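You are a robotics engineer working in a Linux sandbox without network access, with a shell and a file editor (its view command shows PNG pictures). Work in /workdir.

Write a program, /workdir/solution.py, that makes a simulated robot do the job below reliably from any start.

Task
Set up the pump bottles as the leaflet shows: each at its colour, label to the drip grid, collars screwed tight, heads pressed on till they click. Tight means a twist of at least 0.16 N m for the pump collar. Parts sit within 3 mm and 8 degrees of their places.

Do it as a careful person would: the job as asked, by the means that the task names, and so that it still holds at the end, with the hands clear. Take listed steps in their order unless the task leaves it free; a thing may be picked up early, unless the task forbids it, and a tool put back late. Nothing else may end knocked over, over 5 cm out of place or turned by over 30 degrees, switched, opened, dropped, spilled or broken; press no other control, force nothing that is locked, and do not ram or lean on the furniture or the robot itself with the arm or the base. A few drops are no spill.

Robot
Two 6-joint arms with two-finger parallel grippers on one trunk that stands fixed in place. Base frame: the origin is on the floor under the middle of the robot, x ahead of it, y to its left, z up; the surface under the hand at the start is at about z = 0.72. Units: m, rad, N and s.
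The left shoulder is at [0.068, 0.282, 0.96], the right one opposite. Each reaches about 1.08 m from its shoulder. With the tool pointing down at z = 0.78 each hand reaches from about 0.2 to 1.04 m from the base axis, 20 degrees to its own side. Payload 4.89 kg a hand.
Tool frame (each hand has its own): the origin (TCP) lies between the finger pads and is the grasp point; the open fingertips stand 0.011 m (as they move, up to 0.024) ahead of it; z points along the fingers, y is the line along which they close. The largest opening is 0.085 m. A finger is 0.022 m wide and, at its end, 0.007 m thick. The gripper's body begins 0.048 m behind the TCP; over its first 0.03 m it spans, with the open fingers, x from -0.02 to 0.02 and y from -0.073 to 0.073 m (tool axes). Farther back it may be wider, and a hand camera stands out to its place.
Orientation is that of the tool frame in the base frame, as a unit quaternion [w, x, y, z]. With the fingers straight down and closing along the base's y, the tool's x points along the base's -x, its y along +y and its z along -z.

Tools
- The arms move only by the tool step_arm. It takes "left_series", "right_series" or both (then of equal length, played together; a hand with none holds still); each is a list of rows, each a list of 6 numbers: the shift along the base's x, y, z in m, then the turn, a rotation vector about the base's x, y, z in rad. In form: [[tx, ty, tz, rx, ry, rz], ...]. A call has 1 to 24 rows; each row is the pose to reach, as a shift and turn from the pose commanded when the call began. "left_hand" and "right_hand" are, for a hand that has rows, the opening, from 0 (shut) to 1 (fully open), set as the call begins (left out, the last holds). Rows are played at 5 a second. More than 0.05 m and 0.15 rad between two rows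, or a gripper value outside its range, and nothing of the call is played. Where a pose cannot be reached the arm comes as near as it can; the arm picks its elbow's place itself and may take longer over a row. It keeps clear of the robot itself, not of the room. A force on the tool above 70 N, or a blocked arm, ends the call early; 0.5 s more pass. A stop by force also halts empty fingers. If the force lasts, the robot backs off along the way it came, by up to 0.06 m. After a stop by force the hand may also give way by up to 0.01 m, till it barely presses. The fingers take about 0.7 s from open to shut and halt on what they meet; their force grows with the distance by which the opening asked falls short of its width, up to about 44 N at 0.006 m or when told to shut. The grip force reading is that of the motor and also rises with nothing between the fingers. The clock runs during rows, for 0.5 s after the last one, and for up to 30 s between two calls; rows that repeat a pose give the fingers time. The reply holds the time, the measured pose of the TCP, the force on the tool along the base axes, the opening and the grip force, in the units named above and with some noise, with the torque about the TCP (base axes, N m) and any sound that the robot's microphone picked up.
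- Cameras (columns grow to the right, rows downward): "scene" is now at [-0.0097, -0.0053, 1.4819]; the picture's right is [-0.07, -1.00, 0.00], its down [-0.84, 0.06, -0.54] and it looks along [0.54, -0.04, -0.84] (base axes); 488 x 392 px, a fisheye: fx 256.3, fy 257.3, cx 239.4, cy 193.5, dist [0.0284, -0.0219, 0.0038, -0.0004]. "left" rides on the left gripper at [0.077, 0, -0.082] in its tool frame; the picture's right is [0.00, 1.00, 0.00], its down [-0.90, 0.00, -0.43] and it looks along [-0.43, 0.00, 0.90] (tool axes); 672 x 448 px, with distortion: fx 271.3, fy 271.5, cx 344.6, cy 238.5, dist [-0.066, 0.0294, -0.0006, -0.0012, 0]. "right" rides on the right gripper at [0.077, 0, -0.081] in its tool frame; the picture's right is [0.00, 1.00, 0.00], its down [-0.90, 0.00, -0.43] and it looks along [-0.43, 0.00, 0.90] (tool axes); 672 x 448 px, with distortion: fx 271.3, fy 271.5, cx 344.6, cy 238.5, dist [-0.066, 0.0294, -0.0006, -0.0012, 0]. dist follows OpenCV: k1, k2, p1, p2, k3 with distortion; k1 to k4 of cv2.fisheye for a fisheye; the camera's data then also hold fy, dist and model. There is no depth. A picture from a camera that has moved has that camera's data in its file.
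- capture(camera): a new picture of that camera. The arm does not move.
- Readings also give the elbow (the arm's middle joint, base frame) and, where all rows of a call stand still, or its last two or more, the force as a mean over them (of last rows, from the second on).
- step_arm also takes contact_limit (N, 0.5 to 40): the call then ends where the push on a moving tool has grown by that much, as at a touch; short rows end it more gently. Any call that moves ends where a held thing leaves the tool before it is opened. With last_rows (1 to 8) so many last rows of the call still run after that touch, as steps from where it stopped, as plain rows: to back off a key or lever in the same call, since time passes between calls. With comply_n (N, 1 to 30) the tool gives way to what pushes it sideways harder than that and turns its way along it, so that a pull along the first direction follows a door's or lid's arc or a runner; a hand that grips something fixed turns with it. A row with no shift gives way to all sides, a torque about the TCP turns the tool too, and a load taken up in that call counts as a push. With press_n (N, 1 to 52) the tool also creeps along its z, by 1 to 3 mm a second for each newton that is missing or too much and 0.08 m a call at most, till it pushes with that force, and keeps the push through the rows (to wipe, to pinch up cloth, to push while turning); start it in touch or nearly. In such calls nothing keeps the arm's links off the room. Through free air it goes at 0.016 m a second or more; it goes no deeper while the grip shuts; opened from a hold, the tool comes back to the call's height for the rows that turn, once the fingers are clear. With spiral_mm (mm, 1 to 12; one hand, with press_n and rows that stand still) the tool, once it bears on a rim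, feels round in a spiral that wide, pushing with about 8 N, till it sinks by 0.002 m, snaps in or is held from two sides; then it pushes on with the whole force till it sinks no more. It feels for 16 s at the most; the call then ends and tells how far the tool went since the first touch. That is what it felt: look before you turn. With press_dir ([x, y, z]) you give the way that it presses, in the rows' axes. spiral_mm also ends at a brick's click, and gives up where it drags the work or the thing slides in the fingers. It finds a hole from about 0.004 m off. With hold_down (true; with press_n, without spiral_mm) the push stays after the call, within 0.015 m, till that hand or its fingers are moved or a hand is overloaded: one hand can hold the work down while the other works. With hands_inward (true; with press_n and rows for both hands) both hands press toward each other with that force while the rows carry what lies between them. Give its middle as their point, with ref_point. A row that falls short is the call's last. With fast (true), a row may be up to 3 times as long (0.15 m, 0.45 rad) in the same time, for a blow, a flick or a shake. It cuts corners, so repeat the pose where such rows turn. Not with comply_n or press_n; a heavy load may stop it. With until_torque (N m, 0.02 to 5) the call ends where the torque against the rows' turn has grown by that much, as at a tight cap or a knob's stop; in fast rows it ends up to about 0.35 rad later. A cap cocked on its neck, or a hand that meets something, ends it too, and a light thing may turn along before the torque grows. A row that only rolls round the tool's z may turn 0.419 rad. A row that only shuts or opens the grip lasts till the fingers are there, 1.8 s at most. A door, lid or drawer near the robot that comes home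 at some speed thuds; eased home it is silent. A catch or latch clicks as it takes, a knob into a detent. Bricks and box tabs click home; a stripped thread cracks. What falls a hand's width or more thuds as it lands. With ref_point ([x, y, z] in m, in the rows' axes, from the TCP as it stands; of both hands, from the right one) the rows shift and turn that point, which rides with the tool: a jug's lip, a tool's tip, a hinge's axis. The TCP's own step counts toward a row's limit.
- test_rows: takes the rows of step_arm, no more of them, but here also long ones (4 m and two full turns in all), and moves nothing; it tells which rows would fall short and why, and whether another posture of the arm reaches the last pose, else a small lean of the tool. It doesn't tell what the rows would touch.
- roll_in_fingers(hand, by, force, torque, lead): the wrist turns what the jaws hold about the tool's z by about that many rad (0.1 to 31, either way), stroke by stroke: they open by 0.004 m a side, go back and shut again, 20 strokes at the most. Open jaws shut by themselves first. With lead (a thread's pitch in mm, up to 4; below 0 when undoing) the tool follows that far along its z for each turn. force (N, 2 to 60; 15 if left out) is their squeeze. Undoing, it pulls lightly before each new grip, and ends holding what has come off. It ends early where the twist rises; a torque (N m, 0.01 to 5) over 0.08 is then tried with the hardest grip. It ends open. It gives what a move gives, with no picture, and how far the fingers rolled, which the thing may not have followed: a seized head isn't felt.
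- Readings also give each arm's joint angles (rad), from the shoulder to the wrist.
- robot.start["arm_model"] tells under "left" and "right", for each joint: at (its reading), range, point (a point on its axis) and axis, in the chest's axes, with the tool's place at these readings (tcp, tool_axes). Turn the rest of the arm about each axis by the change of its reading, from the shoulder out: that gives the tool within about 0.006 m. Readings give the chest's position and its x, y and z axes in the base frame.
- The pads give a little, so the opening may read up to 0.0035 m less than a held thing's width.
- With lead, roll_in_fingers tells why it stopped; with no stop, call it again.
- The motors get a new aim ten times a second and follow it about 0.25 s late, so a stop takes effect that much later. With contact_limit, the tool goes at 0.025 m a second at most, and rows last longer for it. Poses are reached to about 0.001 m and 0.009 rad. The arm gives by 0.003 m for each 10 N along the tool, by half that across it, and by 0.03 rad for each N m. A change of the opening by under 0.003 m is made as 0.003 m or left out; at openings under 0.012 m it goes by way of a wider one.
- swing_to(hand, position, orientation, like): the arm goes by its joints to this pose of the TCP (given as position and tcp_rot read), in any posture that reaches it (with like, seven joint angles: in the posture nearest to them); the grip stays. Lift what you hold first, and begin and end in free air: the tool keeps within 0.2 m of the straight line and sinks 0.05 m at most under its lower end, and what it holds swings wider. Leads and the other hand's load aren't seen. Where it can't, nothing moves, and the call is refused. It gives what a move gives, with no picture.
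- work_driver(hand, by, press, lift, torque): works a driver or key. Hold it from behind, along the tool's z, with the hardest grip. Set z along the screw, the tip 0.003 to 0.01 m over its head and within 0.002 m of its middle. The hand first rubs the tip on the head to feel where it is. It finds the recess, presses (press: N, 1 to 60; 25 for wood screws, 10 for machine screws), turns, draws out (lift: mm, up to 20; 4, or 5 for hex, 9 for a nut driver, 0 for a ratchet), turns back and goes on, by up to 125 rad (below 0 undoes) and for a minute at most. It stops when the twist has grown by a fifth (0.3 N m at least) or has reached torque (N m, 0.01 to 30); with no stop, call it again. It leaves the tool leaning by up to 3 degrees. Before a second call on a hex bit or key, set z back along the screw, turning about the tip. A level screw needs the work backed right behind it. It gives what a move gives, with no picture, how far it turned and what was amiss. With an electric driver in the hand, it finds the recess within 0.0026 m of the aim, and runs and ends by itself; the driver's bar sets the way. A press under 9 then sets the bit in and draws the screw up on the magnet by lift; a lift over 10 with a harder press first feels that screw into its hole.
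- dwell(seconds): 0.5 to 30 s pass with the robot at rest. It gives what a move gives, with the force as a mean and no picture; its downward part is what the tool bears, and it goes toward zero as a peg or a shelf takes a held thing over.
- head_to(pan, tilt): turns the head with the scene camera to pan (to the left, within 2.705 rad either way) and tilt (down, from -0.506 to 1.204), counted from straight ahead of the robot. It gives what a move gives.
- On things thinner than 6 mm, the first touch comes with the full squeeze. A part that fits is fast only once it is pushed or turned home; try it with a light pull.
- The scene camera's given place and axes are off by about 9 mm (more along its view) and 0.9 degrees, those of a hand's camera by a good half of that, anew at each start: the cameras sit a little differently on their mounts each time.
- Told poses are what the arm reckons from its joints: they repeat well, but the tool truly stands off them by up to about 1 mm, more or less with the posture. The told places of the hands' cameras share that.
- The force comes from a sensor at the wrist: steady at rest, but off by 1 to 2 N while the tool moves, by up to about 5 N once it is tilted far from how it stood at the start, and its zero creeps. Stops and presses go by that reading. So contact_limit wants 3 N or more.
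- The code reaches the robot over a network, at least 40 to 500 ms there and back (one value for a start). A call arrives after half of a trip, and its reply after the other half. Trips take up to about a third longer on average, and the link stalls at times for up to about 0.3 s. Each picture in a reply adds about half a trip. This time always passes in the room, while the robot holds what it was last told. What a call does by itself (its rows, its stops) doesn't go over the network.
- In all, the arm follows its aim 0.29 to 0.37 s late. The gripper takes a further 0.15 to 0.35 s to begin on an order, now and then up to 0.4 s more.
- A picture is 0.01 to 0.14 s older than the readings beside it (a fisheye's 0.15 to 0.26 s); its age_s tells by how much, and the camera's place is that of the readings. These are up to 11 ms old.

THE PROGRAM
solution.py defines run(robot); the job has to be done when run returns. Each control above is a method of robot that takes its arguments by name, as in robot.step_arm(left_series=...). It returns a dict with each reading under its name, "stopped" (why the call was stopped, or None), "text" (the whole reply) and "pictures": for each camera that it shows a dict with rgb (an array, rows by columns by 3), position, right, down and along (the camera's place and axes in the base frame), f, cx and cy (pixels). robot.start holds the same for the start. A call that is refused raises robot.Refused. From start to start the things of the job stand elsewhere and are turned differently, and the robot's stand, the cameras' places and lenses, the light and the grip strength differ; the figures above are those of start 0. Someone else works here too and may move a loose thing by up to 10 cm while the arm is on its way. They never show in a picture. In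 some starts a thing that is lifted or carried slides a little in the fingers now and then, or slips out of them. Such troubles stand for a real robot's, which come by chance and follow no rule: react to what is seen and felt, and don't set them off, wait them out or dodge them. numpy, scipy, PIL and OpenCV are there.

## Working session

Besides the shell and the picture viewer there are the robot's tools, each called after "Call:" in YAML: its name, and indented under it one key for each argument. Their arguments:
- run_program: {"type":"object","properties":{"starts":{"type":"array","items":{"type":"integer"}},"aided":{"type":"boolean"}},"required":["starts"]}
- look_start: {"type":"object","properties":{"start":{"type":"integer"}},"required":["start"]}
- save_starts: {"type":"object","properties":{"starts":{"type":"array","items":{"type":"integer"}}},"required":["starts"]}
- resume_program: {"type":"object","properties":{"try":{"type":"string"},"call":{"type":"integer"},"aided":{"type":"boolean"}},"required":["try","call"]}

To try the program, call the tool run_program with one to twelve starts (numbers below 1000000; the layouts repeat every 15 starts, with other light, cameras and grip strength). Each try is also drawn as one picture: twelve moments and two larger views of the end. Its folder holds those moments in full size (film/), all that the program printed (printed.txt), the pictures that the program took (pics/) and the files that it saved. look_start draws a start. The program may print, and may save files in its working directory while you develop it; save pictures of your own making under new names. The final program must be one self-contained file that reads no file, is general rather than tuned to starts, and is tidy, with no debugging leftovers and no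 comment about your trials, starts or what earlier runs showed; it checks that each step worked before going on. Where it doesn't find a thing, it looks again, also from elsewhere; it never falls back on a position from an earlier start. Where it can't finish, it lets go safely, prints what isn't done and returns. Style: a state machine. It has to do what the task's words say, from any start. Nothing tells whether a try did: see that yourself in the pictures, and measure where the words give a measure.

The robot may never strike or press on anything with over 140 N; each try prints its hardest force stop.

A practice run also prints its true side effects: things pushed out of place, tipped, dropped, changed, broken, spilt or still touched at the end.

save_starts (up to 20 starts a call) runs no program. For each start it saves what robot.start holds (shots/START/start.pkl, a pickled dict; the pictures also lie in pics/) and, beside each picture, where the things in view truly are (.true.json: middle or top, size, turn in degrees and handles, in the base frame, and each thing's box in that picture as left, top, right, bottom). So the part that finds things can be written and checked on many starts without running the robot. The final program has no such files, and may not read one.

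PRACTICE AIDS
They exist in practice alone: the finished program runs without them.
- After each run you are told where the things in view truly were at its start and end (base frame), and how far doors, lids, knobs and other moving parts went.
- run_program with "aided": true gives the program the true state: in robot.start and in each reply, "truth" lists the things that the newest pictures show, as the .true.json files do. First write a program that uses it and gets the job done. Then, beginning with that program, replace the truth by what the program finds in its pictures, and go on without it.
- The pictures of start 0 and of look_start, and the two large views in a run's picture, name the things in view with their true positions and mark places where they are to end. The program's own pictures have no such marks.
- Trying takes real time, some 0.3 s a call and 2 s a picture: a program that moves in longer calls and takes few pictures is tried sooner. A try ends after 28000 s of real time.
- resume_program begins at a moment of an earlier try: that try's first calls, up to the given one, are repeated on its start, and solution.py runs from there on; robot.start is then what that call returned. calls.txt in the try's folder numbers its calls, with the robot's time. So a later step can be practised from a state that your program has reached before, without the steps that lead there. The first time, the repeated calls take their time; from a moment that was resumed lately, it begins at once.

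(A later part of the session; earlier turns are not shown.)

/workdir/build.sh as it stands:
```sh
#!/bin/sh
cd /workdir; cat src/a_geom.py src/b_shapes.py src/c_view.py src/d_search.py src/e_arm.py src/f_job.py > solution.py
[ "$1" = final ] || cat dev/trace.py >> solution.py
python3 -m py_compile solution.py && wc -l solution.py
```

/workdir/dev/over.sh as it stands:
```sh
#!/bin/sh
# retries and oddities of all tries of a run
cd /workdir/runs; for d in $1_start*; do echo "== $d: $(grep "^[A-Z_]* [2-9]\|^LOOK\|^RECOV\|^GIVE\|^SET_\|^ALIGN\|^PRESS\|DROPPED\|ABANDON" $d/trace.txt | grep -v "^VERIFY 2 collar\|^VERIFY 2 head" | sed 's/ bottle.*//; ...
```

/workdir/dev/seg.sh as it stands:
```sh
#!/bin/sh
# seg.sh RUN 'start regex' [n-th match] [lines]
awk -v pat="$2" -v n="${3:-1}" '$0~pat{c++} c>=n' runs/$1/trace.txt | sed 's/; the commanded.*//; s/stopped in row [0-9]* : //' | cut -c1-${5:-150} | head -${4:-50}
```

```bash
cd /workdir && dev/seg.sh 062_start111 '^CHOOSE' 1 34 200 | grep -v "^    fit"
```

```text
CHOOSE 1 collar tight on the purple bottle
APPROACH 1 collar tight on the purple bottle
    plan 4.3s [ 545.4 -196.1  724. ] y-0.0 l0.0 heading 110 tilt -55 stretch 0.522 roll 2.72 cost 27.8 w 32.0
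  #14 t902 r24 o=41  [488.4 -36.  927.4] j2.53 F [-0.2, 0.5, -1.0] Tz 0.00 o40.7 
  #15 look
    find COLLAR_TOP 0.0s [ 545.9 -196.2  724.1] y-0.0 l0.0 n89 s1.00
GRASP 1 collar tight on the purple bottle
  #16 t911 r23  conta=5 [ 513.4 -108.1  779. ] j2.64 F [0.2, -0.1, -1.2] Tz -0.02 o40.7 
  #17 look
  #18 t917 r23  conta=5 [ 539.6 -178.9  749.8] j2.72 F [-0.9, 0.6, -1.3] Tz 0.08 o40.7 
  #19 t918 r1 o=0  [ 540.2 -179.2  749.4] j2.72 F [-0.8, 0.0, -1.5] Tz 0.08 o32.4 
  #20 t920 r5   [ 519. -124.  774.] j2.66 F [-0.3, -0.1, -1.4] Tz 0.02 o32.4 
CARRY 1 collar tight on the purple bottle
SET_DOWN 1 collar tight on the purple bottle
    layby 0.4s [516.9 -96.3 724. ] y-50.0 l0.0 heading 60 tilt -55 stretch 0.546 roll 1.23
  #21 t925 r16   [525.6 -81.3 927. ] j1.22 F [0.2, 0.4, -0.4] Tz -0.01 o32.4 
  #22 look
    load COLLAR_TOP d [-0.3 -0.1 -0. ] [0. 0. 0.] n 92 firm 1.00 best 1.00
  #23 t928 r6   [525.5 -80.7 770.1] j1.23 F [-0.1, 0.2, -0.5] Tz 0.03 o32.4 
  #24 t931 r15  conta=4 [525.3 -80.7 749.6] j1.23 F [-0.7, 0.5, 0.5] Tz 0.10 o32.4 touch
  #25 t933 r1 o=41  [525.3 -80.6 749.5] j1.23 F [-0.6, 0.6, -0.3] Tz 0.09 o41.2 
  #26 t935 r7   [535.2 -63.3 789.1] j1.18 F [-0.2, -0.3, -1.3] Tz -0.01 o41.2 
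CHOOSE 2 collar tight on the purple bottle
APPROACH 2 collar tight on the purple bottle
    plan 0.2s [516.9 -96.3 724. ] y-50.0 l0.0 heading -35 tilt 0 stretch 0.577 roll 0.04 cost 0.0 w 32.0
  #27 t941 r23 o=41  [516.9 -96.8 925.9] j0.04 F [0.9, 0.0, -1.0] Tz -0.02 o41.2 
  #28 look
    find COLLAR_TOP 0.0s [516.3 -95.9 724. ] y-125.0 l0.0 n96 s0.94
GRASP 2 collar tight on the purple bottle
  #29 t948 r21  conta=5 [516.6 -96.1 779.6] j0.04 F [0.6, 0.5, -0.2] Tz -0.02 o41.2 
  #30 look
```

```bash
cd /workdir && ./build.sh && cp -r src backup/src_063
```

```text
2168 solution.py
```

Call:
run_program:
  starts: [112,113,114,115,116,117,118,119,120,121,122,123]

```text
start 112: the program ran to its end; ended at 1006 s after 472 calls; force stops 0; side effects: none; picture: runs/063_start112/film.png
truly, at the start (base frame, m): bamboo bottle stand middle [0.769, 0.066, 0.74], turned -127.0 degrees; teal bottle middle [1.027, 0.215, 0.781], turned -136.0 degrees; pump insert middle [0.64, -0.168, 0.786], turned -131.0 degrees; orange bottle middle [0.974, 0.164, 0.781], turned -136.0 degrees; pump insert middle [0.598, -0.217, 0.786], turned -131.0 degrees; purple bottle middle [1.079, 0.265, 0.781], turned -136.0 degrees; pump insert middle [0.555, -0.266, 0.786], turned -131.0 degrees; drip grid middle [0.943, 0.301, 0.731], turned -136.0 degrees; pump collar middle [0.575, -0.106, 0.732], turned -131.0 degrees; pump head middle [0.515, -0.054, 0.733], turned -131.0 degrees; pump collar middle [0.53, -0.157, 0.732], turned -131.0 degrees; pump head middle [0.47, -0.105, 0.733], turned -131.0 degrees; pump collar middle [0.485, -0.209, 0.732], turned -131.0 degrees; pump head middle [0.425, -0.156, 0.733], turned -131.0 degrees; pump parts tray middle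 [0.534, -0.161, 0.766], turned -131.0 degrees
truly, at the end (base frame, m): bamboo bottle stand middle [0.77, 0.067, 0.74], turned -127.0 degrees; teal bottle middle [0.84, 0.107, 0.789], turned -129.0 degrees; pump insert middle [0.84, 0.107, 0.819], turned -142.0 degrees; orange bottle middle [0.795, 0.047, 0.789], turned -129.0 degrees; pump insert middle [0.795, 0.047, 0.819], turned -133.0 degrees; purple bottle middle [0.75, -0.013, 0.789], turned -129.0 degrees; pump insert middle [0.75, -0.012, 0.819], turned -130.0 degrees; drip grid middle [0.736, 0.093, 0.739], turned -127.0 degrees; pump collar middle [0.84, 0.107, 0.842], turned -150.0 degrees; pump head middle [0.833, 0.113, 0.877], turned -130.0 degrees; pump collar middle [0.795, 0.047, 0.842], turned -132.0 degrees; pump head middle [0.787, 0.053, 0.877], turned -129.0 degrees; pump collar middle [0.75, -0.013, 0.842], turned -133.0 degrees; pump head middle [0.743, -0.006, 0.877], turned -129.0 degrees; pump bottle leaflet middle [0.986, -0.138, 0.853], turned -130.0 degrees; pump parts tray middle [0.534, -0.161, 0.766], turned -131.0 degrees
The pump bottles are set up.

start 113: the program ran to its end; ended at 929 s after 461 calls; force stops 0; side effects: none; picture: runs/063_start113/film.png
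truly, at the start (base frame, m): bamboo bottle stand middle [0.669, 0.125, 0.74], turned -101.0 degrees; teal bottle middle [0.995, 0.269, 0.781], turned -129.0 degrees; pump insert middle [0.6, -0.138, 0.786], turned -137.0 degrees; orange bottle middle [0.949, 0.212, 0.781], turned -129.0 degrees; pump insert middle [0.552, -0.182, 0.786], turned -137.0 degrees; purple bottle middle [1.04, 0.326, 0.781], turned -129.0 degrees; pump insert middle [0.504, -0.227, 0.786], turned -137.0 degrees; drip grid middle [0.901, 0.344, 0.731], turned -129.0 degrees; pump collar middle [0.541, -0.07, 0.732], turned -137.0 degrees; pump head middle [0.486, -0.012, 0.733], turned -137.0 degrees; pump collar middle [0.514, -0.129, 0.732], turned -79.0 degrees; pump head middle [0.437, -0.058, 0.733], turned -137.0 degrees; pump collar middle [0.441, -0.163, 0.732], turned -137.0 degrees; pump head middle [0.387, -0.104, 0.733], turned -137.0 degrees; pump parts tray middle [0.494, -0.12, 0.766], turned -137.0 degrees
truly, at the end (base frame, m): bamboo bottle stand middle [0.669, 0.125, 0.74], turned -102.0 degrees; teal bottle middle [0.715, 0.192, 0.789], turned -103.0 degrees; pump insert middle [0.715, 0.192, 0.819], turned -118.0 degrees; orange bottle middle [0.7, 0.119, 0.789], turned -103.0 degrees; pump insert middle [0.701, 0.118, 0.819], turned -100.0 degrees; purple bottle middle [0.685, 0.045, 0.789], turned -103.0 degrees; pump insert middle [0.685, 0.045, 0.819], turned -106.0 degrees; drip grid middle [0.627, 0.134, 0.739], turned -102.0 degrees; pump collar middle [0.715, 0.192, 0.842], turned -128.0 degrees; pump head middle [0.706, 0.194, 0.877], turned -103.0 degrees; pump collar middle [0.685, 0.045, 0.842], turned -57.0 degrees; pump head middle [0.691,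 0.121, 0.877], turned -105.0 degrees; pump collar middle [0.7, 0.119, 0.842], turned -112.0 degrees; pump head middle [0.676, 0.048, 0.877], turned -104.0 degrees; pump bottle leaflet middle [0.954, -0.081, 0.853], turned -131.0 degrees; pump parts tray middle [0.494, -0.12, 0.766], turned -137.0 degrees
The pump bottles are set up.

start 114: the program ran to its end; ended at 885 s after 442 calls; force stops 0; side effects: none; picture: runs/063_start114/film.png
truly, at the start (base frame, m): bamboo bottle stand middle [0.733, 0.03, 0.74], turned -141.0 degrees; teal bottle middle [1.032, 0.231, 0.781], turned -138.0 degrees; pump insert middle [0.639, -0.172, 0.786], turned -135.0 degrees; orange bottle middle [0.978, 0.183, 0.781], turned -138.0 degrees; pump insert middle [0.593, -0.218, 0.786], turned -135.0 degrees; purple bottle middle [1.086, 0.28, 0.781], turned -138.0 degrees; pump insert middle [0.547, -0.264, 0.786], turned -135.0 degrees; drip grid middle [0.952, 0.321, 0.731], turned -138.0 degrees; pump collar middle [0.577, -0.106, 0.732], turned -135.0 degrees; pump head middle [0.521, -0.05, 0.733], turned -135.0 degrees; pump collar middle [0.529, -0.154, 0.732], turned -135.0 degrees; pump collar middle [0.481, -0.202, 0.732], turned -135.0 degrees; pump head middle [0.425, -0.146, 0.733], turned -135.0 degrees; pump parts tray middle [0.532, -0.158, 0.766], turned -135.0 degrees; pump bottle leaflet middle [0.994, -0.132, 0.853], turned -140.0 degrees
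truly, at the end (base frame, m): bamboo bottle stand middle [0.733, 0.03, 0.74], turned -141.0 degrees; teal bottle middle [0.811, 0.052, 0.789], turned -142.0 degrees; pump insert middle [0.812, 0.053, 0.819], turned -158.0 degrees; orange bottle middle [0.753, 0.005, 0.789], turned -142.0 degrees; pump insert middle [0.753, 0.005, 0.819], turned -144.0 degrees; purple bottle middle [0.695, -0.042, 0.789], turned -142.0 degrees; pump insert middle [0.694, -0.042, 0.819], turned -143.0 degrees; drip grid middle [0.706, 0.064, 0.739], turned -141.0 degrees; pump collar middle [0.811, 0.052, 0.842], turned -165.0 degrees; pump head middle [0.806, 0.06, 0.877], turned -143.0 degrees; pump collar middle [0.753, 0.005, 0.842], turned -151.0 degrees; pump head middle [0.747, 0.012, 0.878], turned -142.0 degrees; pump collar middle [0.695, -0.042, 0.842], turned -149.0 degrees; pump head middle [0.688, -0.034, 0.878], turned -142.0 degrees; pump parts tray middle [0.532, -0.158, 0.766], turned -135.0 degrees; pump bottle leaflet middle [0.994, -0.132, 0.853], turned -140.0 degrees
The pump bottles are set up.

start 115: the program ran to its end; ended at 978 s after 438 calls; force stops 0; side effects: none; picture: runs/063_start115/film.png
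truly, at the start (base frame, m): bamboo bottle stand middle [0.733, 0.206, 0.74], turned -124.0 degrees; teal bottle middle [0.948, 0.366, 0.781], turned -136.0 degrees; pump insert middle [0.569, -0.032, 0.786], turned -136.0 degrees; orange bottle middle [0.896, 0.316, 0.781], turned -136.0 degrees; pump insert middle [0.523, -0.078, 0.786], turned -136.0 degrees; purple bottle middle [1.001, 0.416, 0.781], turned -136.0 degrees; pump insert middle [0.476, -0.123, 0.786], turned -136.0 degrees; drip grid middle [0.855, 0.434, 0.731], turned -147.0 degrees; pump collar middle [0.509, 0.034, 0.732], turned -136.0 degrees; pump head middle [0.453, 0.091, 0.733], turned -136.0 degrees; pump collar middle [0.46, -0.013, 0.732], turned -136.0 degrees; pump head middle [0.404, 0.044, 0.733], turned -136.0 degrees; pump collar middle [0.411, -0.061, 0.732], turned -136.0 degrees; pump head middle [0.356, -0.004, 0.733], turned -136.0 degrees; pump bottle leaflet middle [0.923, -0.018, 0.853], turned -127.0 degrees; empty bottle tray middle [0.907, 0.409, 0.728], turned -136.0 degrees
truly, at the end (base frame, m): bamboo bottle stand middle [0.733, 0.206, 0.74], turned -124.0 degrees; teal bottle middle [0.802, 0.25, 0.789], turned -126.0 degrees; pump insert middle [0.76, 0.188, 0.819], turned -145.0 degrees; orange bottle middle [0.76, 0.188, 0.789], turned -126.0 degrees; pump insert middle [0.802, 0.25, 0.819], turned -143.0 degrees; purple bottle middle [0.718, 0.126, 0.789], turned -126.0 degrees; pump insert middle [0.717, 0.126, 0.819], turned -128.0 degrees; drip grid middle [0.697, 0.231, 0.739], turned -124.0 degrees; pump collar middle [0.76, 0.188, 0.842], turned -150.0 degrees; pump head middle [0.752, 0.194, 0.877], turned -126.0 degrees; pump collar middle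 [0.802, 0.25, 0.842], turned -148.0 degrees; pump head middle [0.794, 0.256, 0.877], turned -126.0 degrees; pump collar middle [0.718, 0.126, 0.842], turned -134.0 degrees; pump head middle [0.71, 0.132, 0.877], turned -126.0 degrees; pump bottle leaflet middle [0.923, -0.018, 0.853], turned -127.0 degrees; tile sponge middle [1.068, -0.134, 0.997]
The pump bottles are set up.

start 116: the program ran to its end; ended at 1042 s after 504 calls; force stops 0; side effects: none; picture: runs/063_start116/film.png
truly, at the start (base frame, m): bamboo bottle stand middle [0.776, 0.131, 0.74], turned -151.0 degrees; teal bottle middle [1.063, 0.284, 0.781], turned -124.0 degrees; pump insert middle [0.668, -0.127, 0.786], turned -130.0 degrees; orange bottle middle [1.023, 0.224, 0.781], turned -124.0 degrees; pump insert middle [0.625, -0.177, 0.786], turned -130.0 degrees; purple bottle middle [1.104, 0.345, 0.781], turned -124.0 degrees; pump insert middle [0.583, -0.226, 0.786], turned -130.0 degrees; drip grid middle [0.963, 0.351, 0.731], turned -124.0 degrees; pump collar middle [0.601, -0.067, 0.732], turned -130.0 degrees; pump head middle [0.54, -0.015, 0.733], turned -130.0 degrees; pump collar middle [0.557, -0.118, 0.732], turned -130.0 degrees; pump head middle [0.496, -0.067, 0.733], turned -130.0 degrees; pump collar middle [0.513, -0.17, 0.732], turned -130.0 degrees; pump head middle [0.452, -0.119, 0.733], turned -130.0 degrees; pump parts tray middle [0.561, -0.122, 0.766], turned -130.0 degrees; empty bottle tray middle [1.013, 0.318, 0.728], turned -124.0 degrees
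truly, at the end (base frame, m): bamboo bottle stand middle [0.776, 0.131, 0.74], turned -151.0 degrees; teal bottle middle [0.857, 0.139, 0.789], turned -153.0 degrees; pump insert middle [0.857, 0.139, 0.819], turned -166.0 degrees; orange bottle middle [0.792, 0.103, 0.789], turned -153.0 degrees; pump insert middle [0.791, 0.102, 0.819], turned -165.0 degrees; purple bottle middle [0.726, 0.067, 0.789], turned -153.0 degrees; pump insert middle [0.726, 0.067, 0.819], turned -150.0 degrees; drip grid middle [0.756, 0.169, 0.739], turned -151.0 degrees; pump collar middle [0.857, 0.139, 0.842], turned -171.0 degrees; pump head middle [0.853, 0.147, 0.877], turned -154.0 degrees; pump collar middle [0.792, 0.103, 0.842], turned -172.0 degrees; pump head middle [0.787, 0.111, 0.877], turned -154.0 degrees; pump collar middle [0.726, 0.067, 0.842], turned -158.0 degrees; pump head middle [0.721, 0.076, 0.877], turned -154.0 degrees; pump parts tray middle [0.561, -0.122, 0.766], turned -130.0 degrees; pump bottle leaflet middle [0.997, -0.128, 0.853], turned -135.0 degrees
The pump bottles are set up.

start 117: the program ran to its end; ended at 1134 s after 525 calls; force stops 0; side effects: none; picture: runs/063_start117/film.png
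truly, at the start (base frame, m): bamboo bottle stand middle [0.777, 0.053, 0.74], turned -144.0 degrees; teal bottle middle [0.999, 0.215, 0.781], turned -137.0 degrees; pump insert middle [0.639, -0.172, 0.786], turned -135.0 degrees; orange bottle middle [0.946, 0.166, 0.781], turned -137.0 degrees; pump insert middle [0.593, -0.218, 0.786], turned -135.0 degrees; purple bottle middle [1.053, 0.264, 0.781], turned -137.0 degrees; pump insert middle [0.547, -0.264, 0.786], turned -135.0 degrees; drip grid middle [0.918, 0.303, 0.731], turned -137.0 degrees; pump collar middle [0.577, -0.106, 0.732], turned -135.0 degrees; pump head middle [0.521, -0.05, 0.733], turned -135.0 degrees; pump collar middle [0.529, -0.154, 0.732], turned -135.0 degrees; pump head middle [0.473, -0.098, 0.733], turned -135.0 degrees; pump collar middle [0.481, -0.202, 0.732], turned -135.0 degrees; pump head middle [0.425, -0.146, 0.733], turned -135.0 degrees; pump parts tray middle [0.532, -0.158, 0.766], turned -135.0 degrees
truly, at the end (base frame, m): bamboo bottle stand middle [0.777, 0.053, 0.74], turned -144.0 degrees; teal bottle middle [0.857, 0.07, 0.789], turned -146.0 degrees; pump insert middle [0.858, 0.07, 0.819], turned -157.0 degrees; orange bottle middle [0.796, 0.027, 0.789], turned -146.0 degrees; pump insert middle [0.796, 0.027, 0.819], turned -148.0 degrees; purple bottle middle [0.735, -0.017, 0.789], turned -146.0 degrees; pump insert middle [0.735, -0.017, 0.819], turned -138.0 degrees; drip grid middle [0.753, 0.088, 0.739], turned 36.0 degrees; pump collar middle [0.857, 0.07, 0.842], turned -169.0 degrees; pump head middle [0.852, 0.078, 0.877], turned -147.0 degrees; pump collar middle [0.796, 0.027, 0.842], turned -155.0 degrees; pump head middle [0.791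, 0.035, 0.877], turned -147.0 degrees; pump collar middle [0.735, -0.017, 0.842], turned -154.0 degrees; pump head middle [0.73, -0.008, 0.877], turned -147.0 degrees; pump bottle leaflet middle [1.001, -0.141, 0.853], turned -140.0 degrees; pump parts tray middle [0.532, -0.158, 0.766], turned -135.0 degrees
The pump bottles are set up.

start 118: the program ran to its end; ended at 1093 s after 474 calls; force stops 0; side effects: none; picture: runs/063_start118/film.png
truly, at the start (base frame, m): bamboo bottle stand middle [0.71, 0.115, 0.74], turned -115.0 degrees; teal bottle middle [0.975, 0.304, 0.781], turned -135.0 degrees; pump insert middle [0.568, -0.101, 0.786], turned -135.0 degrees; orange bottle middle [0.924, 0.253, 0.781], turned -135.0 degrees; pump insert middle [0.522, -0.147, 0.786], turned -135.0 degrees; purple bottle middle [1.026, 0.356, 0.781], turned -135.0 degrees; pump insert middle [0.476, -0.193, 0.786], turned -135.0 degrees; drip grid middle [0.889, 0.389, 0.731], turned -135.0 degrees; pump collar middle [0.506, -0.035, 0.732], turned -135.0 degrees; pump head middle [0.45, 0.021, 0.733], turned -135.0 degrees; pump collar middle [0.458, -0.083, 0.732], turned -135.0 degrees; pump head middle [0.402, -0.027, 0.733], turned -135.0 degrees; pump collar middle [0.41, -0.132, 0.732], turned -135.0 degrees; pump head middle [0.354, -0.075, 0.733], turned -135.0 degrees; pump parts tray middle [0.462, -0.087, 0.766], turned -135.0 degrees; pump bottle leaflet middle [0.884, -0.097, 0.853], turned -130.0 degrees
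truly, at the end (base frame, m): bamboo bottle stand middle [0.711, 0.115, 0.74], turned -115.0 degrees; teal bottle middle [0.771, 0.169, 0.789], turned -116.0 degrees; pump insert middle [0.772, 0.169, 0.819], turned -126.0 degrees; orange bottle middle [0.74, 0.101, 0.789], turned -117.0 degrees; pump insert middle [0.74, 0.101, 0.819], turned -118.0 degrees; purple bottle middle [0.708, 0.033, 0.789], turned -117.0 degrees; pump insert middle [0.708, 0.033, 0.819], turned -119.0 degrees; drip grid middle [0.672, 0.133, 0.739], turned -115.0 degrees; pump collar middle [0.771, 0.169, 0.842], turned -140.0 degrees; pump head middle [0.763, 0.174, 0.877], turned -117.0 degrees; pump collar middle [0.74, 0.101, 0.842], turned -125.0 degrees; pump head middle [0.731, 0.106, 0.877], turned -117.0 degrees; pump collar middle [0.708, 0.033, 0.842], turned -126.0 degrees; pump head middle [0.699, 0.037, 0.877], turned -117.0 degrees; pump bottle leaflet middle [0.884, -0.097, 0.853], turned -130.0 degrees; pump parts tray middle [0.462, -0.087, 0.766], turned -135.0 degrees
The pump bottles are set up.

start 119: the program ran to its end; ended at 945 s after 450 calls; force stops 0; side effects: none; picture: runs/063_start119/film.png
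truly, at the start (base frame, m): bamboo bottle stand middle [0.71, 0.143, 0.74], turned -101.0 degrees; teal bottle middle [0.989, 0.324, 0.781], turned -138.0 degrees; pump insert middle [0.568, -0.101, 0.786], turned -135.0 degrees; orange bottle middle [0.935, 0.275, 0.781], turned -138.0 degrees; pump insert middle [0.522, -0.147, 0.786], turned -135.0 degrees; purple bottle middle [1.044, 0.372, 0.781], turned -138.0 degrees; pump insert middle [0.476, -0.193, 0.786], turned -135.0 degrees; drip grid middle [0.91, 0.414, 0.731], turned -138.0 degrees; pump collar middle [0.506, -0.035, 0.732], turned -135.0 degrees; pump head middle [0.45, 0.021, 0.733], turned -135.0 degrees; pump collar middle [0.476, -0.115, 0.732], turned 90.0 degrees; pump head middle [0.402, -0.027, 0.733], turned -135.0 degrees; pump collar middle [0.41, -0.132, 0.732], turned -135.0 degrees; pump head middle [0.354, -0.075, 0.733], turned -135.0 degrees; pump parts tray middle [0.462, -0.087, 0.766], turned -135.0 degrees; empty bottle tray middle [0.95, 0.369, 0.728], turned -138.0 degrees
truly, at the end (base frame, m): bamboo bottle stand middle [0.711, 0.143, 0.74], turned -101.0 degrees; teal bottle middle [0.756, 0.211, 0.789], turned -103.0 degrees; pump insert middle [0.756, 0.211, 0.819], turned -121.0 degrees; orange bottle middle [0.742, 0.137, 0.789], turned -103.0 degrees; pump insert middle [0.742, 0.137, 0.819], turned -121.0 degrees; purple bottle middle [0.728, 0.063, 0.789], turned -103.0 degrees; pump insert middle [0.728, 0.063, 0.819], turned -100.0 degrees; drip grid middle [0.669, 0.152, 0.739], turned -101.0 degrees; pump collar middle [0.756, 0.211, 0.842], turned -125.0 degrees; pump head middle [0.747, 0.213, 0.877], turned -103.0 degrees; pump collar middle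 [0.728, 0.063, 0.842], turned 115.0 degrees; pump head middle [0.732, 0.139, 0.877], turned -103.0 degrees; pump collar middle [0.742, 0.137, 0.842], turned -111.0 degrees; pump head middle [0.718, 0.065, 0.877], turned -103.0 degrees; pump bottle leaflet middle [0.895, -0.114, 0.853], turned -132.0 degrees; tile sponge middle [1.068, -0.205, 0.997]
The pump bottles are set up.

start 120: the program ran to its end; ended at 985 s after 468 calls; force stops 0; side effects: none; picture: runs/063_start120/film.png
truly, at the start (base frame, m): bamboo bottle stand middle [0.717, 0.121, 0.74], turned -105.0 degrees; teal bottle middle [1.03, 0.301, 0.781], turned -129.0 degrees; pump insert middle [0.604, -0.129, 0.786], turned -134.0 degrees; orange bottle middle [0.984, 0.244, 0.781], turned -129.0 degrees; pump insert middle [0.559, -0.175, 0.786], turned -134.0 degrees; purple bottle middle [1.075, 0.358, 0.781], turned -129.0 degrees; pump insert middle [0.514, -0.222, 0.786], turned -134.0 degrees; drip grid middle [0.936, 0.376, 0.731], turned -129.0 degrees; pump collar middle [0.542, -0.064, 0.732], turned -134.0 degrees; pump head middle [0.485, -0.008, 0.733], turned -134.0 degrees; pump collar middle [0.509, -0.116, 0.732], turned 106.0 degrees; pump head middle [0.437, -0.057, 0.733], turned -134.0 degrees; pump collar middle [0.447, -0.161, 0.732], turned -134.0 degrees; pump head middle [0.39, -0.106, 0.733], turned -134.0 degrees; pump parts tray middle [0.498, -0.116, 0.766], turned -134.0 degrees; pump bottle leaflet middle [0.92, -0.138, 0.853], turned -135.0 degrees
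truly, at the end (base frame, m): bamboo bottle stand middle [0.717, 0.121, 0.74], turned -106.0 degrees; teal bottle middle [0.768, 0.184, 0.789], turned -107.0 degrees; pump insert middle [0.768, 0.185, 0.819], turned -122.0 degrees; orange bottle middle [0.747, 0.112, 0.789], turned -107.0 degrees; pump insert middle [0.747, 0.112, 0.819], turned -106.0 degrees; purple bottle middle [0.728, 0.04, 0.789], turned -107.0 degrees; pump insert middle [0.727, 0.04, 0.819], turned -112.0 degrees; drip grid middle [0.676, 0.132, 0.739], turned -106.0 degrees; pump collar middle [0.768, 0.184, 0.842], turned -129.0 degrees; pump head middle [0.759, 0.187, 0.877], turned -105.0 degrees; pump collar middle [0.728, 0.04, 0.842], turned 125.0 degrees; pump head middle [0.738, 0.115, 0.877], turned -107.0 degrees; pump collar middle [0.748, 0.112, 0.842], turned -101.0 degrees; pump head middle [0.718, 0.043, 0.877], turned -108.0 degrees; pump bottle leaflet middle [0.92, -0.138, 0.853], turned -135.0 degrees; pump parts tray middle [0.498, -0.116, 0.766], turned -134.0 degrees
The pump bottles are set up.

start 121: the program ran to its end; ended at 1084 s after 490 calls; force stops 0; side effects: none; picture: runs/063_start121/film.png
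truly, at the start (base frame, m): bamboo bottle stand middle [0.684, 0.075, 0.74], turned -117.0 degrees; teal bottle middle [0.966, 0.251, 0.781], turned -134.0 degrees; pump insert middle [0.603, -0.136, 0.786], turned -135.0 degrees; orange bottle middle [0.916, 0.199, 0.781], turned -134.0 degrees; pump insert middle [0.557, -0.182, 0.786], turned -135.0 degrees; purple bottle middle [1.016, 0.304, 0.781], turned -134.0 degrees; pump insert middle [0.511, -0.228, 0.786], turned -135.0 degrees; drip grid middle [0.905, 0.334, 0.731], turned 44.0 degrees; pump collar middle [0.542, -0.071, 0.732], turned -135.0 degrees; pump head middle [0.485, -0.014, 0.733], turned -135.0 degrees; pump collar middle [0.494, -0.119, 0.732], turned -135.0 degrees; pump head middle [0.437, -0.062, 0.733], turned -135.0 degrees; pump collar middle [0.445, -0.167, 0.732], turned -135.0 degrees; pump head middle [0.389, -0.111, 0.733], turned -135.0 degrees; pump parts tray middle [0.497, -0.122, 0.766], turned -135.0 degrees; empty bottle tray middle [0.922, 0.293, 0.728], turned -134.0 degrees
truly, at the end (base frame, m): bamboo bottle stand middle [0.684, 0.075, 0.74], turned -118.0 degrees; teal bottle middle [0.747, 0.127, 0.789], turned -119.0 degrees; pump insert middle [0.747, 0.126, 0.819], turned -135.0 degrees; orange bottle middle [0.713, 0.06, 0.789], turned -119.0 degrees; pump insert middle [0.712, 0.06, 0.819], turned -121.0 degrees; purple bottle middle [0.678, -0.006, 0.789], turned -119.0 degrees; pump insert middle [0.678, -0.006, 0.819], turned -119.0 degrees; drip grid middle [0.646, 0.095, 0.739], turned 62.0 degrees; pump collar middle [0.747, 0.127, 0.842], turned -141.0 degrees; pump head middle [0.739, 0.131, 0.877], turned -120.0 degrees; pump collar middle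 [0.713, 0.06, 0.842], turned -129.0 degrees; pump head middle [0.704, 0.065, 0.878], turned -121.0 degrees; pump collar middle [0.678, -0.006, 0.842], turned -120.0 degrees; pump head middle [0.67, -0.002, 0.877], turned -119.0 degrees; pump parts tray middle [0.497, -0.122, 0.766], turned -135.0 degrees; pump bottle leaflet middle [0.954, -0.131, 0.853], turned -128.0 degrees
The pump bottles are set up.

start 122: the program ran to its end; ended at 1007 s after 505 calls; force stops 0; side effects: none; picture: runs/063_start122/film.png
truly, at the start (base frame, m): bamboo bottle stand middle [0.734, 0.083, 0.74], turned -115.0 degrees; teal bottle middle [1.036, 0.274, 0.781], turned -139.0 degrees; pump insert middle [0.604, -0.139, 0.786], turned -137.0 degrees; orange bottle middle [0.981, 0.227, 0.781], turned -139.0 degrees; pump insert middle [0.556, -0.183, 0.786], turned -137.0 degrees; purple bottle middle [1.091, 0.322, 0.781], turned -139.0 degrees; pump insert middle [0.509, -0.228, 0.786], turned -137.0 degrees; drip grid middle [0.957, 0.365, 0.731], turned -139.0 degrees; pump collar middle [0.545, -0.071, 0.732], turned -137.0 degrees; pump head middle [0.491, -0.013, 0.733], turned -137.0 degrees; pump collar middle [0.557, -0.124, 0.732], turned 130.0 degrees; pump head middle [0.441, -0.059, 0.733], turned -137.0 degrees; pump collar middle [0.445, -0.164, 0.732], turned -137.0 degrees; pump head middle [0.391, -0.105, 0.733], turned -137.0 degrees; pump parts tray middle [0.499, -0.121, 0.766], turned -137.0 degrees
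truly, at the end (base frame, m): bamboo bottle stand middle [0.734, 0.083, 0.74], turned -116.0 degrees; teal bottle middle [0.796, 0.137, 0.789], turned -117.0 degrees; pump insert middle [0.796, 0.137, 0.819], turned -128.0 degrees; orange bottle middle [0.763, 0.069, 0.789], turned -117.0 degrees; pump insert middle [0.763, 0.069, 0.819], turned -116.0 degrees; purple bottle middle [0.731, 0.001, 0.789], turned -117.0 degrees; pump insert middle [0.731, 0.001, 0.819], turned -114.0 degrees; drip grid middle [0.695, 0.102, 0.739], turned -116.0 degrees; pump collar middle [0.796, 0.137, 0.842], turned -141.0 degrees; pump head middle [0.787, 0.141, 0.877], turned -119.0 degrees; pump collar middle [0.731, 0.001, 0.842], turned 139.0 degrees; pump head middle [0.755, 0.073, 0.877], turned -116.0 degrees; pump collar middle [0.763, 0.069, 0.842], turned -128.0 degrees; pump head middle [0.723, 0.006, 0.877], turned -118.0 degrees; pump bottle leaflet middle [0.963, -0.143, 0.853], turned -138.0 degrees; pump parts tray middle [0.498, -0.121, 0.766], turned -137.0 degrees
The pump bottles are set up.

start 123: the program ran to its end; ended at 974 s after 452 calls; force stops 0; side effects: none; picture: runs/063_start123/film.png
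truly, at the start (base frame, m): bamboo bottle stand middle [0.767, 0.151, 0.74], turned -136.0 degrees; teal bottle middle [1.069, 0.352, 0.781], turned -134.0 degrees; pump insert middle [0.674, -0.062, 0.786], turned -132.0 degrees; orange bottle middle [1.018, 0.3, 0.781], turned -134.0 degrees; pump insert middle [0.631, -0.11, 0.786], turned -132.0 degrees; purple bottle middle [1.119, 0.405, 0.781], turned -134.0 degrees; pump insert middle [0.588, -0.159, 0.786], turned -132.0 degrees; drip grid middle [0.983, 0.436, 0.731], turned -134.0 degrees; pump collar middle [0.609, 0.001, 0.732], turned -132.0 degrees; pump head middle [0.55, 0.053, 0.733], turned -132.0 degrees; pump collar middle [0.565, -0.029, 0.732], turned -21.0 degrees; pump head middle [0.504, 0.003, 0.733], turned -132.0 degrees; pump collar middle [0.519, -0.101, 0.732], turned -132.0 degrees; pump head middle [0.459, -0.048, 0.733], turned -132.0 degrees; pump parts tray middle [0.568, -0.054, 0.766], turned -132.0 degrees
truly, at the end (base frame, m): bamboo bottle stand middle [0.767, 0.151, 0.74], turned -136.0 degrees; teal bottle middle [0.843, 0.18, 0.789], turned -137.0 degrees; pump insert middle [0.789, 0.128, 0.819], turned -150.0 degrees; orange bottle middle [0.789, 0.128, 0.789], turned -138.0 degrees; pump insert middle [0.843, 0.179, 0.819], turned -149.0 degrees; purple bottle middle [0.735, 0.076, 0.789], turned -138.0 degrees; pump insert middle [0.735, 0.076, 0.819], turned -129.0 degrees; drip grid middle [0.738, 0.182, 0.739], turned -136.0 degrees; pump collar middle [0.789, 0.128, 0.842], turned -158.0 degrees; pump head middle [0.783, 0.135, 0.878], turned -138.0 degrees; pump collar middle [0.843, 0.18, 0.842], turned -61.0 degrees; pump head middle [0.837, 0.186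, 0.877], turned -138.0 degrees; pump collar middle [0.735, 0.076, 0.842], turned -142.0 degrees; pump head middle [0.729, 0.083, 0.877], turned -138.0 degrees; pump parts tray middle [0.567, -0.054, 0.766], turned -132.0 degrees; pump bottle leaflet middle [1.042, -0.012, 0.853], turned -127.0 degrees
The pump bottles are set up.
```

```bash
cd /workdir && dev/over.sh 063 700; python3 dev/twist.py 063; cat dev/twist.py
```

```text
== 063_start112: 
== 063_start113: 
== 063_start114: 
== 063_start115: 
== 063_start116: 
== 063_start117: APPROACH 2 drip grid;APPROACH 3 drip grid;APPROACH 4 teal;GRASP 2 teal;SET_DOWN 1 teal;CHOOSE 2 teal;APPROACH 5 drip grid;GRASP 3 drip grid;CARRY 2 drip grid;ALIGN 1 head clicked onto teal;VERIFY 3 head clicked onto teal;RETIGHTEN 2 head clicked onto teal;VERIFY 4 head clicked onto teal;
== 063_start118: APPROACH 2 head clicked onto purple;APPROACH 3 head clicked onto purple;GRASP 2 head clicked onto purple;
== 063_start119: 
== 063_start120: ALIGN 1 head clicked onto teal;VERIFY 3 head clicked onto teal;ALIGN 2 head clicked onto teal;VERIFY 4 head clicked onto teal;RETIGHTEN 2 head clicked onto teal;VERIFY 5 head clicked onto teal;
== 063_start121: APPROACH 2 head clicked onto orange;APPROACH 3 head clicked onto orange;GRASP 2 head clicked onto orange;PRESS 1 head clicked onto orange;VERIFY 3 head clicked onto orange;
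== 063_start122: SEAT 2 collar tight on purple;ALIGN 1 head clicked onto teal;VERIFY 3 head clicked onto teal;
== 063_start123: 
063_start112 | w3* 3deg 0.31 | w2* 3deg 0.31 | w3* 3deg 0.32
063_start113 | w2* 3deg 0.32 | w2* 11deg 0.32 | w2* 10deg 0.31
063_start114 | w2* 3deg 0.27 | w1* 6deg 0.31 | w2* 3deg 0.28
063_start115 | w1* 2deg 0.29 | w1* 3deg 0.34 | w3* 6deg 0.32
063_start116 | w3* 15deg 0.29 | w2* 15deg 0.29 | w3* 3deg 0.37
063_start117 | w2* 19deg 0.34 3deg 0.34 | w1* 5deg 0.34 | w2* 6deg 0.30
063_start118 | w1* 3deg 0.29 | w3* 5deg 0.30 | w2* 6deg 0.36
063_start119 | w3* 3deg 0.27 | w2* 6deg 0.28 | w4* 2deg 0.28
063_start120 | w1* 3deg 0.29 1deg 0.29 | w1* 3deg 0.30 | w3* 5deg 0.32
063_start121 | w3* 3deg 0.31 | w3? 6deg 0.30 | w1* 2deg 0.34
063_start122 | w2* 4deg 0.30 | w3* 8deg 0.33 | w4* 11deg 0.30
063_start123 | w3* 9deg 0.33 | w3* 3deg 0.31 | w3* 3deg 0.37
import sys,glob,re
# per head: wiggles until the click; then how far the collar turned in the check (degrees) and the torque reached
for d in sorted(glob.glob(f'/workdir/runs/{sys.argv[1]}_start*')):
    L=open(d+'/trace.txt').read().split('\n'); out=[]
    for i,l in enumerate(L):
        if not re.match(r'SEAT \d+ head|RETIGHTEN',l): continue
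        seg=[]
        for m in L[i+1:]:
            if re.match('[A-Z]',m): break
            if m.startswith('  #') and ' j' in m: seg.append(m)
        if l.startswith('SEAT'): out.append('| w%d%s'%(sum('ref_p' in m for m in seg),'*' if any('snap' in m for m in seg) else '?'))
        else:
            j=[float(re.search(r' j(\S+)',m)[1]) for m in seg]; T=[float(re.search(r'Tz (\S+)',m)[1]) for m in seg]
            out.append('%.0fdeg %.2f'%((j[1]-j[-1])*57.3,max(T)))
    print(d.split('/')[-1],' '.join(out))
```

```bash
cd /workdir && dev/seg.sh 063_start121 '^APPROACH 1 head clicked onto the orange' 1 95 230 | grep -v "^    fit"; echo; dev/seg.sh 063_start117 '^CHOOSE' 1 75 200 | grep -v "^    fit"
```

```text
APPROACH 1 head clicked onto the orange bottle
    plan 0.1s [443.6 -68.7 723.8] y-135.1 l0.0 heading -45 tilt -0 stretch 0.508 roll -0.10 cost 0.1 w 21.0
  #395 t888 r14 o=30  [443.4 -68.5 933.1] j-0.10 F [0.5, 0.0, -0.4] Tz -0.01 o30.4 
  #396 look
    find HEAD 0.1s [443.5 -68.6 723.8] y-134.9 l0.0 n85 s0.91
GRASP 1 head clicked onto the orange bottle
  #397 t896 r22  conta=5 [443.5 -68.6 780.1] j-0.10 F [0.0, -0.4, 0.0] Tz 0.00 o30.4 
  #398 look
  #399 t898 r4   [443.5 -68.4 820.8] j-0.10 F [0.0, 0.1, -0.7] Tz -0.02 o30.4 
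APPROACH 2 head clicked onto the orange bottle
    plan 0.1s [443.5 -68.6 723.8] y-134.9 l0.0 heading -45 tilt -0 stretch 0.507 roll -0.10 cost 0.1 w 21.0
  #400 t901 r7 o=30  [443.3 -68.6 933.4] j-0.09 F [-0.2, -0.1, -0.7] Tz -0.02 o30.4 
  #401 look
    find HEAD 0.1s [ 442.7 -157.3  724. ] y-103.7 l0.0 n82 s0.90
APPROACH 3 head clicked onto the orange bottle
    plan 0.1s [ 442.7 -157.3  724. ] y-103.7 l0.0 heading -14 tilt -0 stretch 0.580 roll 0.55 cost 0.6 w 21.0
  #402 t904 r9 o=30  [ 442.8 -157.3  934. ] j0.56 F [0.3, 0.0, -0.5] Tz -0.01 o30.4 
  #403 look
    find HEAD 0.1s [ 442.9 -157.3  724. ] y-103.4 l0.0 n85 s0.92
GRASP 2 head clicked onto the orange bottle
  #404 t912 r22  conta=5 [ 442.9 -157.7  780.1] j0.56 F [0.3, -0.2, 0.4] Tz 0.01 o30.4 
  #405 look
  #406 t915 r10  conta=5 [ 443.4 -157.4  749.8] j0.56 F [0.2, -0.2, 0.0] Tz 0.01 o30.4 
  #407 t916 r1 o=0  [ 443.3 -157.3  749.9] j0.55 F [0.3, -0.3, 0.1] Tz 0.00 o20.7 
  #408 t918 r2   [ 443.1 -157.3  774.3] j0.55 F [0.4, -0.4, -0.8] Tz -0.02 o20.7 
CARRY 1 head clicked onto the orange bottle
  #409 t922 r17   [712.6  60.7 935.3] j-0.16 F [-0.4, -0.4, -0.2] Tz -0.01 o20.7 
  #410 look
    load HEAD d [-0.   0.2  0. ] [-0.   0.   0.4] n 51 firm 0.82 best 0.87
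SEAT 1 head clicked onto the orange bottle
  #411 t925 r5  conta=8 [712.6  60.7 912.8] j-0.15 F [0.0, -0.3, 0.5] Tz 0.00 o20.7 
  #412 look
    load HEAD d [0.1 0.1 0. ] [-0.   0.  -0.3] n 51 firm 0.94 best 0.94
  #413 t927 r4   [712.5  60.5 906.2] j-0.16 F [0.3, -0.3, -0.1] Tz 0.01 o20.7 
  #414 t930 r18  conta=4 [712.5  60.3 901.2] j-0.16 F [-0.2, 0.0, 0.9] Tz 0.00 o20.7 touch
  #415 t932 r4  press=10 [712.8  60.  900.1] j-0.16 F [-1.6, 0.9, 10.4] Tz 0.02 o20.7 
  #416 t935 r12  press=15 ref_p=[-0.0006639948892284142, 0.0005352432929202483, -0.03242471905639721] [712.6  59.7 895.9] j-0.16 F [-0.7, 1.6, 14.0] Tz -0.04 o20.7 
  #417 t938 r12  press=18 ref_p=[-0.00046399488922843624, 0.000835243292920243, -0.02822471905639723] [712.5  60.2 894.9] j-0.16 F [-1.8, 0.5, 17.8] Tz -0.04 o20.7 
  #418 t942 r12  press=18 ref_p=[-0.00036399488922844725, 0.0003352432929202495, -0.02722471905639723] [712.3  60.1 892.3] j-0.15 F [-0.9, 0.2, 16.9] Tz 0.00 o20.7 
  #419 t943 r3   [712.   60.1 892.4] j-0.16 F [-0.2, -0.4, 0.6] Tz -0.01 o20.7 
  #420 t944 r1 o=30  [712.   60.2 892.4] j-0.16 F [0.1, -0.4, -0.1] Tz -0.01 o29.9 
VERIFY 1 head clicked onto the orange bottle
  #421 t946 r3   [712.1  60.5 932.4] j-0.16 F [0.1, 0.1, -0.4] Tz -0.02 o29.9 
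  #422 t949 r5 o=85  [712.6  60.7 933.2] j-0.16 F [0.0, -0.4, -0.4] Tz -0.02 o85.1 
  #423 look
    find STAND+11 1.0s [684.   75.8 719.9] y-117.5 l0.0 n1326 s0.71
    exam HEAD d [-0.  -0.1  0.6] [ 0.1 -0.1 -0.8] n 85 s 0.95
PRESS 1 head clicked onto the orange bottle
  #424 t952 r1   [711.9  60.5 934.2] j-0.15 F [0.0, -0.1, -0.4] Tz -0.01 o85.1 
  #425 t954 r6 o=0  [711.9  60.8 915.5] j-0.16 F [0.1, -0.4, 0.1] Tz 0.00 o0.0 
  #426 t956 r8  conta=4 [712.3  60.5 910.3] j-0.16 F [0.3, -0.1, 1.4] Tz 0.00 o0.0 touch
  #427 t958 r6  press=20 [712.7  60.3 909.9] j-0.16 F [-1.8, 1.1, 20.9] Tz 0.00 o0.0 heard: snap
  #428 t960 r3   [712.   59.8 910.3] j-0.16 F [0.4, 0.1, 2.8] Tz 0.00 o0.0 
  #429 t961 r3   [712.   59.8 910.4] j-0.16 F [0.4, -0.3, 0.6] Tz 0.00 o0.0 
VERIFY 2 head clicked onto the orange bottle
  #430 t963 r3   [712.1  59.8 949.9] j-0.16 F [0.2, -0.5, -0.9] Tz -0.02 o0.0 
  #431 t966 r5 o=85  [712.7  61.6 933.8] j-0.16 F [0.1, -0.4, 0.2] Tz 0.00 o85.1 
  #432 look
    find STAND+11 1.0s [684.   75.2 719.6] y-117.5 l0.0 n1322 s0.72
    exam HEAD d [-0.  -0.1  0.6] [ 0.1 -0.1 -0.8] n 85 s 0.98
RETIGHTEN 1 head clicked onto the orange bottle
  #433 t969 r2 o=42  [712.9  60.3 911. ] j0.02 F [0.1, -0.2, 0.1] Tz 0.01 o42.1 
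  #434 t973 r13  conta=5 [712.8  60.1 861. ] j0.02 F [-0.1, -0.4, 0.4] Tz 0.00 o42.1 
  #435 t975 r1 o=0  [712.8  60.1 861.1] j0.02 F [0.2, -0.2, 0.5] Tz 0.00 o31.5 
  #436 t977 r3   [712.9  60.  861. ] j0.02 F [-0.7, 0.3, 6.5] Tz -0.02 o31.5 
  #437 t978 r3   [712.8  60.4 861. ] j-0.00 F [-0.3, -1.2, 8.3] Tz 0.02 o31.5 
  #438 t980 r3   [713.2  60.1 861. ] j-0.02 F [-2.1, 0.8, 7.9] Tz 0.08 o31.5 
  #439 t981 r3   [712.9  60.1 861. ] j-0.03 F [-1.2, -0.1, 5.9] Tz 0.10 o31.5 
  #440 t983 r3   [713.   60.  860.9] j-0.05 F [-1.3, 0.1, 8.0] Tz 0.22 o31.5 
  #441 t984 r3   [712.9  60.1 860.9] j-0.07 F [-0.6, -1.5, 5.7] Tz 0.25 o31.3 
  #442 t986 r3   [713.   60.  860.9] j-0.07 F [-0.9, -0.1, 5.8] Tz 0.27 o31.3 
  #443 t987 r3   [712.8  60.3 860.8] j-0.08 F [-0.2, -1.6, 6.0] Tz 0.30 o31.3 
  #444 t988 r3   [712.9  60.1 860.9] j-0.09 F [-0.2, -0.9, 2.4] Tz 0.23 o31.3 
  #445 t990 r1 o=42  [712.9  60.  859.9] j-0.09 F [-0.2, -0.1, 0.4] Tz 0.00 o42.3 
VERIFY 3 head clicked onto the orange bottle
  #446 t992 r3   [712.9  60.5 900. ] j-0.09 F [0.0, -0.3, -0.9] Tz -0.03 o42.3 
  #447 t993 r5 o=85  [712.3  60.6 933.4] j-0.16 F [-0.1, -0.2, -0.7] Tz -0.02 o84.9 
  #448 look
    find STAND+11 1.0s [684.1  75.5 719.7] y-117.5 l0.0 n1326 s0.70
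    exam HEAD d [-0.  -0.1  0.5] [ 0.1 -0.1 -3. ] n 86 s 0.95
CHOOSE 1 head clicked onto the orange bottle
APPROACH 1 head clicked onto the purple bottle

CHOOSE 1 
APPROACH 1 drip grid in its frame
    plan 0.1s [917.5 302.8 724.1] y42.4 l0.0 heading 42 tilt -0 stretch 0.756 roll 0.72 cost 0.7 w 36.0
  #22 t81 r19 o=45  [917.2 302.3 894.3] j0.72 F [0.0, 0.2, 0.2] Tz 0.00 o45.2 
  #23 look
    find GRID 0.6s [917.8 302.9 724.1] y-137.5 l0.0 n298 s1.00
GRASP 1 drip grid in its frame
  #24 t87 r16  conta=5 [917.5 303.3 783.8] j0.72 F [0.2, 0.2, 0.5] Tz 0.02 o45.2 
  #25 look
  #26 t89 r4   [917.3 303.3 823.4] j0.72 F [0.1, 0.3, 0.1] Tz -0.02 o45.2 
APPROACH 2 drip grid in its frame
    plan 0.1s [917.8 302.9 724.1] y-137.5 l0.0 heading 42 tilt -0 stretch 0.756 roll 0.72 cost 0.7 w 36.0
  #27 t91 r6 o=45  [917.6 303.3 892.4] j0.72 F [0.2, 0.1, 0.0] Tz 0.00 o45.2 
  #28 look
    find GRID 1.0s [969.7 264.9 723.9] y46.8 l0.0 n262 s0.92
APPROACH 3 drip grid in its frame
    plan 7.7s [969.7 264.9 723.9] y-133.2 l0.0 None
SWEEP 1 drip grid in its frame
    sweep 7.0s [969.7 264.9 723.9] y-133.2 l0.0 None
MAKE_ROOM 1 drip grid in its frame
    layby 0.1s [845.6 277.6 723.4] y-120.0 l0.0 heading 0 tilt 15 stretch 0.637 roll 0.01
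APPROACH 4 teal bottle at its tab
    layby 0.1s [845.6 277.6 723.4] y-120.0 l0.0 heading 0 tilt 15 stretch 0.637 roll 0.01
  #29 t111 r14 o=33  [993.5 216.6 894.1] j-0.24 F [-0.2, 0.2, -0.2] Tz 0.00 o33.1 
  #30 look
    find BOTTLE 0.2s [998.9 214.9 723.6] y-137.7 l0.0 n246 s0.89
GRASP 2 teal bottle at its tab
  #31 t114 r4  conta=5 [996.3 215.7 878.7] j-0.24 F [0.6, 0.1, 0.2] Tz -0.01 o33.1 
  #32 look
  #33 t117 r10  conta=5 [1000.4  214.5  849.7] j-0.24 F [0.3, 0.1, 0.7] Tz 0.02 o33.1 
  #34 t118 r1 o=0  [1000.4  214.5  849.8] j-0.24 F [0.0, 0.2, 0.8] Tz 0.02 o24.1 
  #35 t120 r2   [1000.5  214.3  878.7] j-0.24 F [0.0, 0.6, 0.1] Tz -0.03 o24.1 
CARRY 1 teal bottle at its tab
SET_DOWN 1 teal bottle at its tab
    layby 0.1s [845.6 277.6 723.4] y-120.0 l0.0 heading 0 tilt 15 stretch 0.637 roll 0.01
  #36 t123 r10   [846.8 277.3 993.9] j0.01 F [0.1, 0.1, 0.3] Tz -0.01 o24.1 
  #37 look
    load BOTTLE d [0.2 0.6 1.4] [-0.2  0.   0.3] n 188 firm 0.74 best 0.90
  #38 t125 r6   [847.  277.3 870.3] j0.02 F [0.1, 0.4, 0.4] Tz 0.00 o24.1 
  #39 t129 r15  conta=4 [847.6 277.4 850.4] j0.02 F [0.1, 0.7, 1.3] Tz 0.00 o24.1 touch
  #40 t130 r1 o=33  [847.6 277.4 850.5] j0.02 F [0.2, 0.6, 0.9] Tz 0.00 o32.8 
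  #41 t133 r7   [841.9 277.4 890.1] j0.02 F [0.0, 0.1, 0.0] Tz -0.02 o32.8 
CHOOSE 2 teal bottle at its tab
APPROACH 5 drip grid in its frame
    plan 0.1s [969.7 264.9 723.9] y-133.2 l0.0 heading -133 tilt -10 stretch 0.790 roll -2.27 cost 3.3 w 36.0
  #42 t138 r24 o=45  [959.7 253.9 894.3] j-2.26 F [0.0, 0.7, -0.1] Tz -0.02 o44.7 
  #43 look
    find GRID 1.2s [972.6 268.6 724.1] y47.0 l0.0 n298 s0.98
GRASP 3 drip grid in its frame
  #44 t145 r16  conta=5 [968.3 264.9 784.5] j-2.27 F [-0.3, 0.4, 0.9] Tz 0.00 o44.7 
  #45 look
  #46 t149 r10  conta=5 [970.5 267.7 755.5] j-2.27 F [0.3, 0.3, 1.1] Tz 0.00 o44.7 
  #47 t151 r1 o=0  [970.4 267.7 755.7] j-2.27 F [-0.4, 0.0, 1.3] Tz 0.02 o36.0 
  #48 t152 r2   [971.2 266.6 785. ] j-2.27 F [-0.1, 0.7, -0.5] Tz -0.03 o36.0 
CARRY 2 drip grid in its frame
  #49 t158 r24   [787.5 116.8 900. ] j0.35 F [-0.2, 0.6, -0.8] Tz 0.03 o36.0 
  #50 t160 r7   [753.8  88.5 900.6] j0.84 F [0.1, 0.7, -0.8] Tz 0.03 o36.0 
  #51 look
    load GRID d [-0.   0.   0.1] [-0.   0.2  0.1] n 277 firm 0.81 best 0.82
SEAT 1 drip grid in its frame
  #52 t166 r15  conta=8 [753.9  88.9 776.7] j0.84 F [-0.5, 0.2, -0.8] Tz 0.04 o36.0 
  #53 look
    load GRID d [ 0. -0. -0.] [-0. -0. -0.] n 277 firm 0.80 best 0.80
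  #54 t168 r4   [754.1  88.8 770.1] j0.85 F [-0.5, 0.2, -0.4] Tz 0.03 o36.0 
  #55 t171 r13  conta=4 [753.9  89.4 765.6] j0.85 F [-1.0, -0.2, 0.0] Tz 0.00 o36.0 touch
  #56 t172 r1 o=45  [753.9  89.3 765.7] j0.85 F [-0.2, 0.2, 0.4] Tz 0.02 o44.7 
VERIFY 1 drip grid in its frame
```

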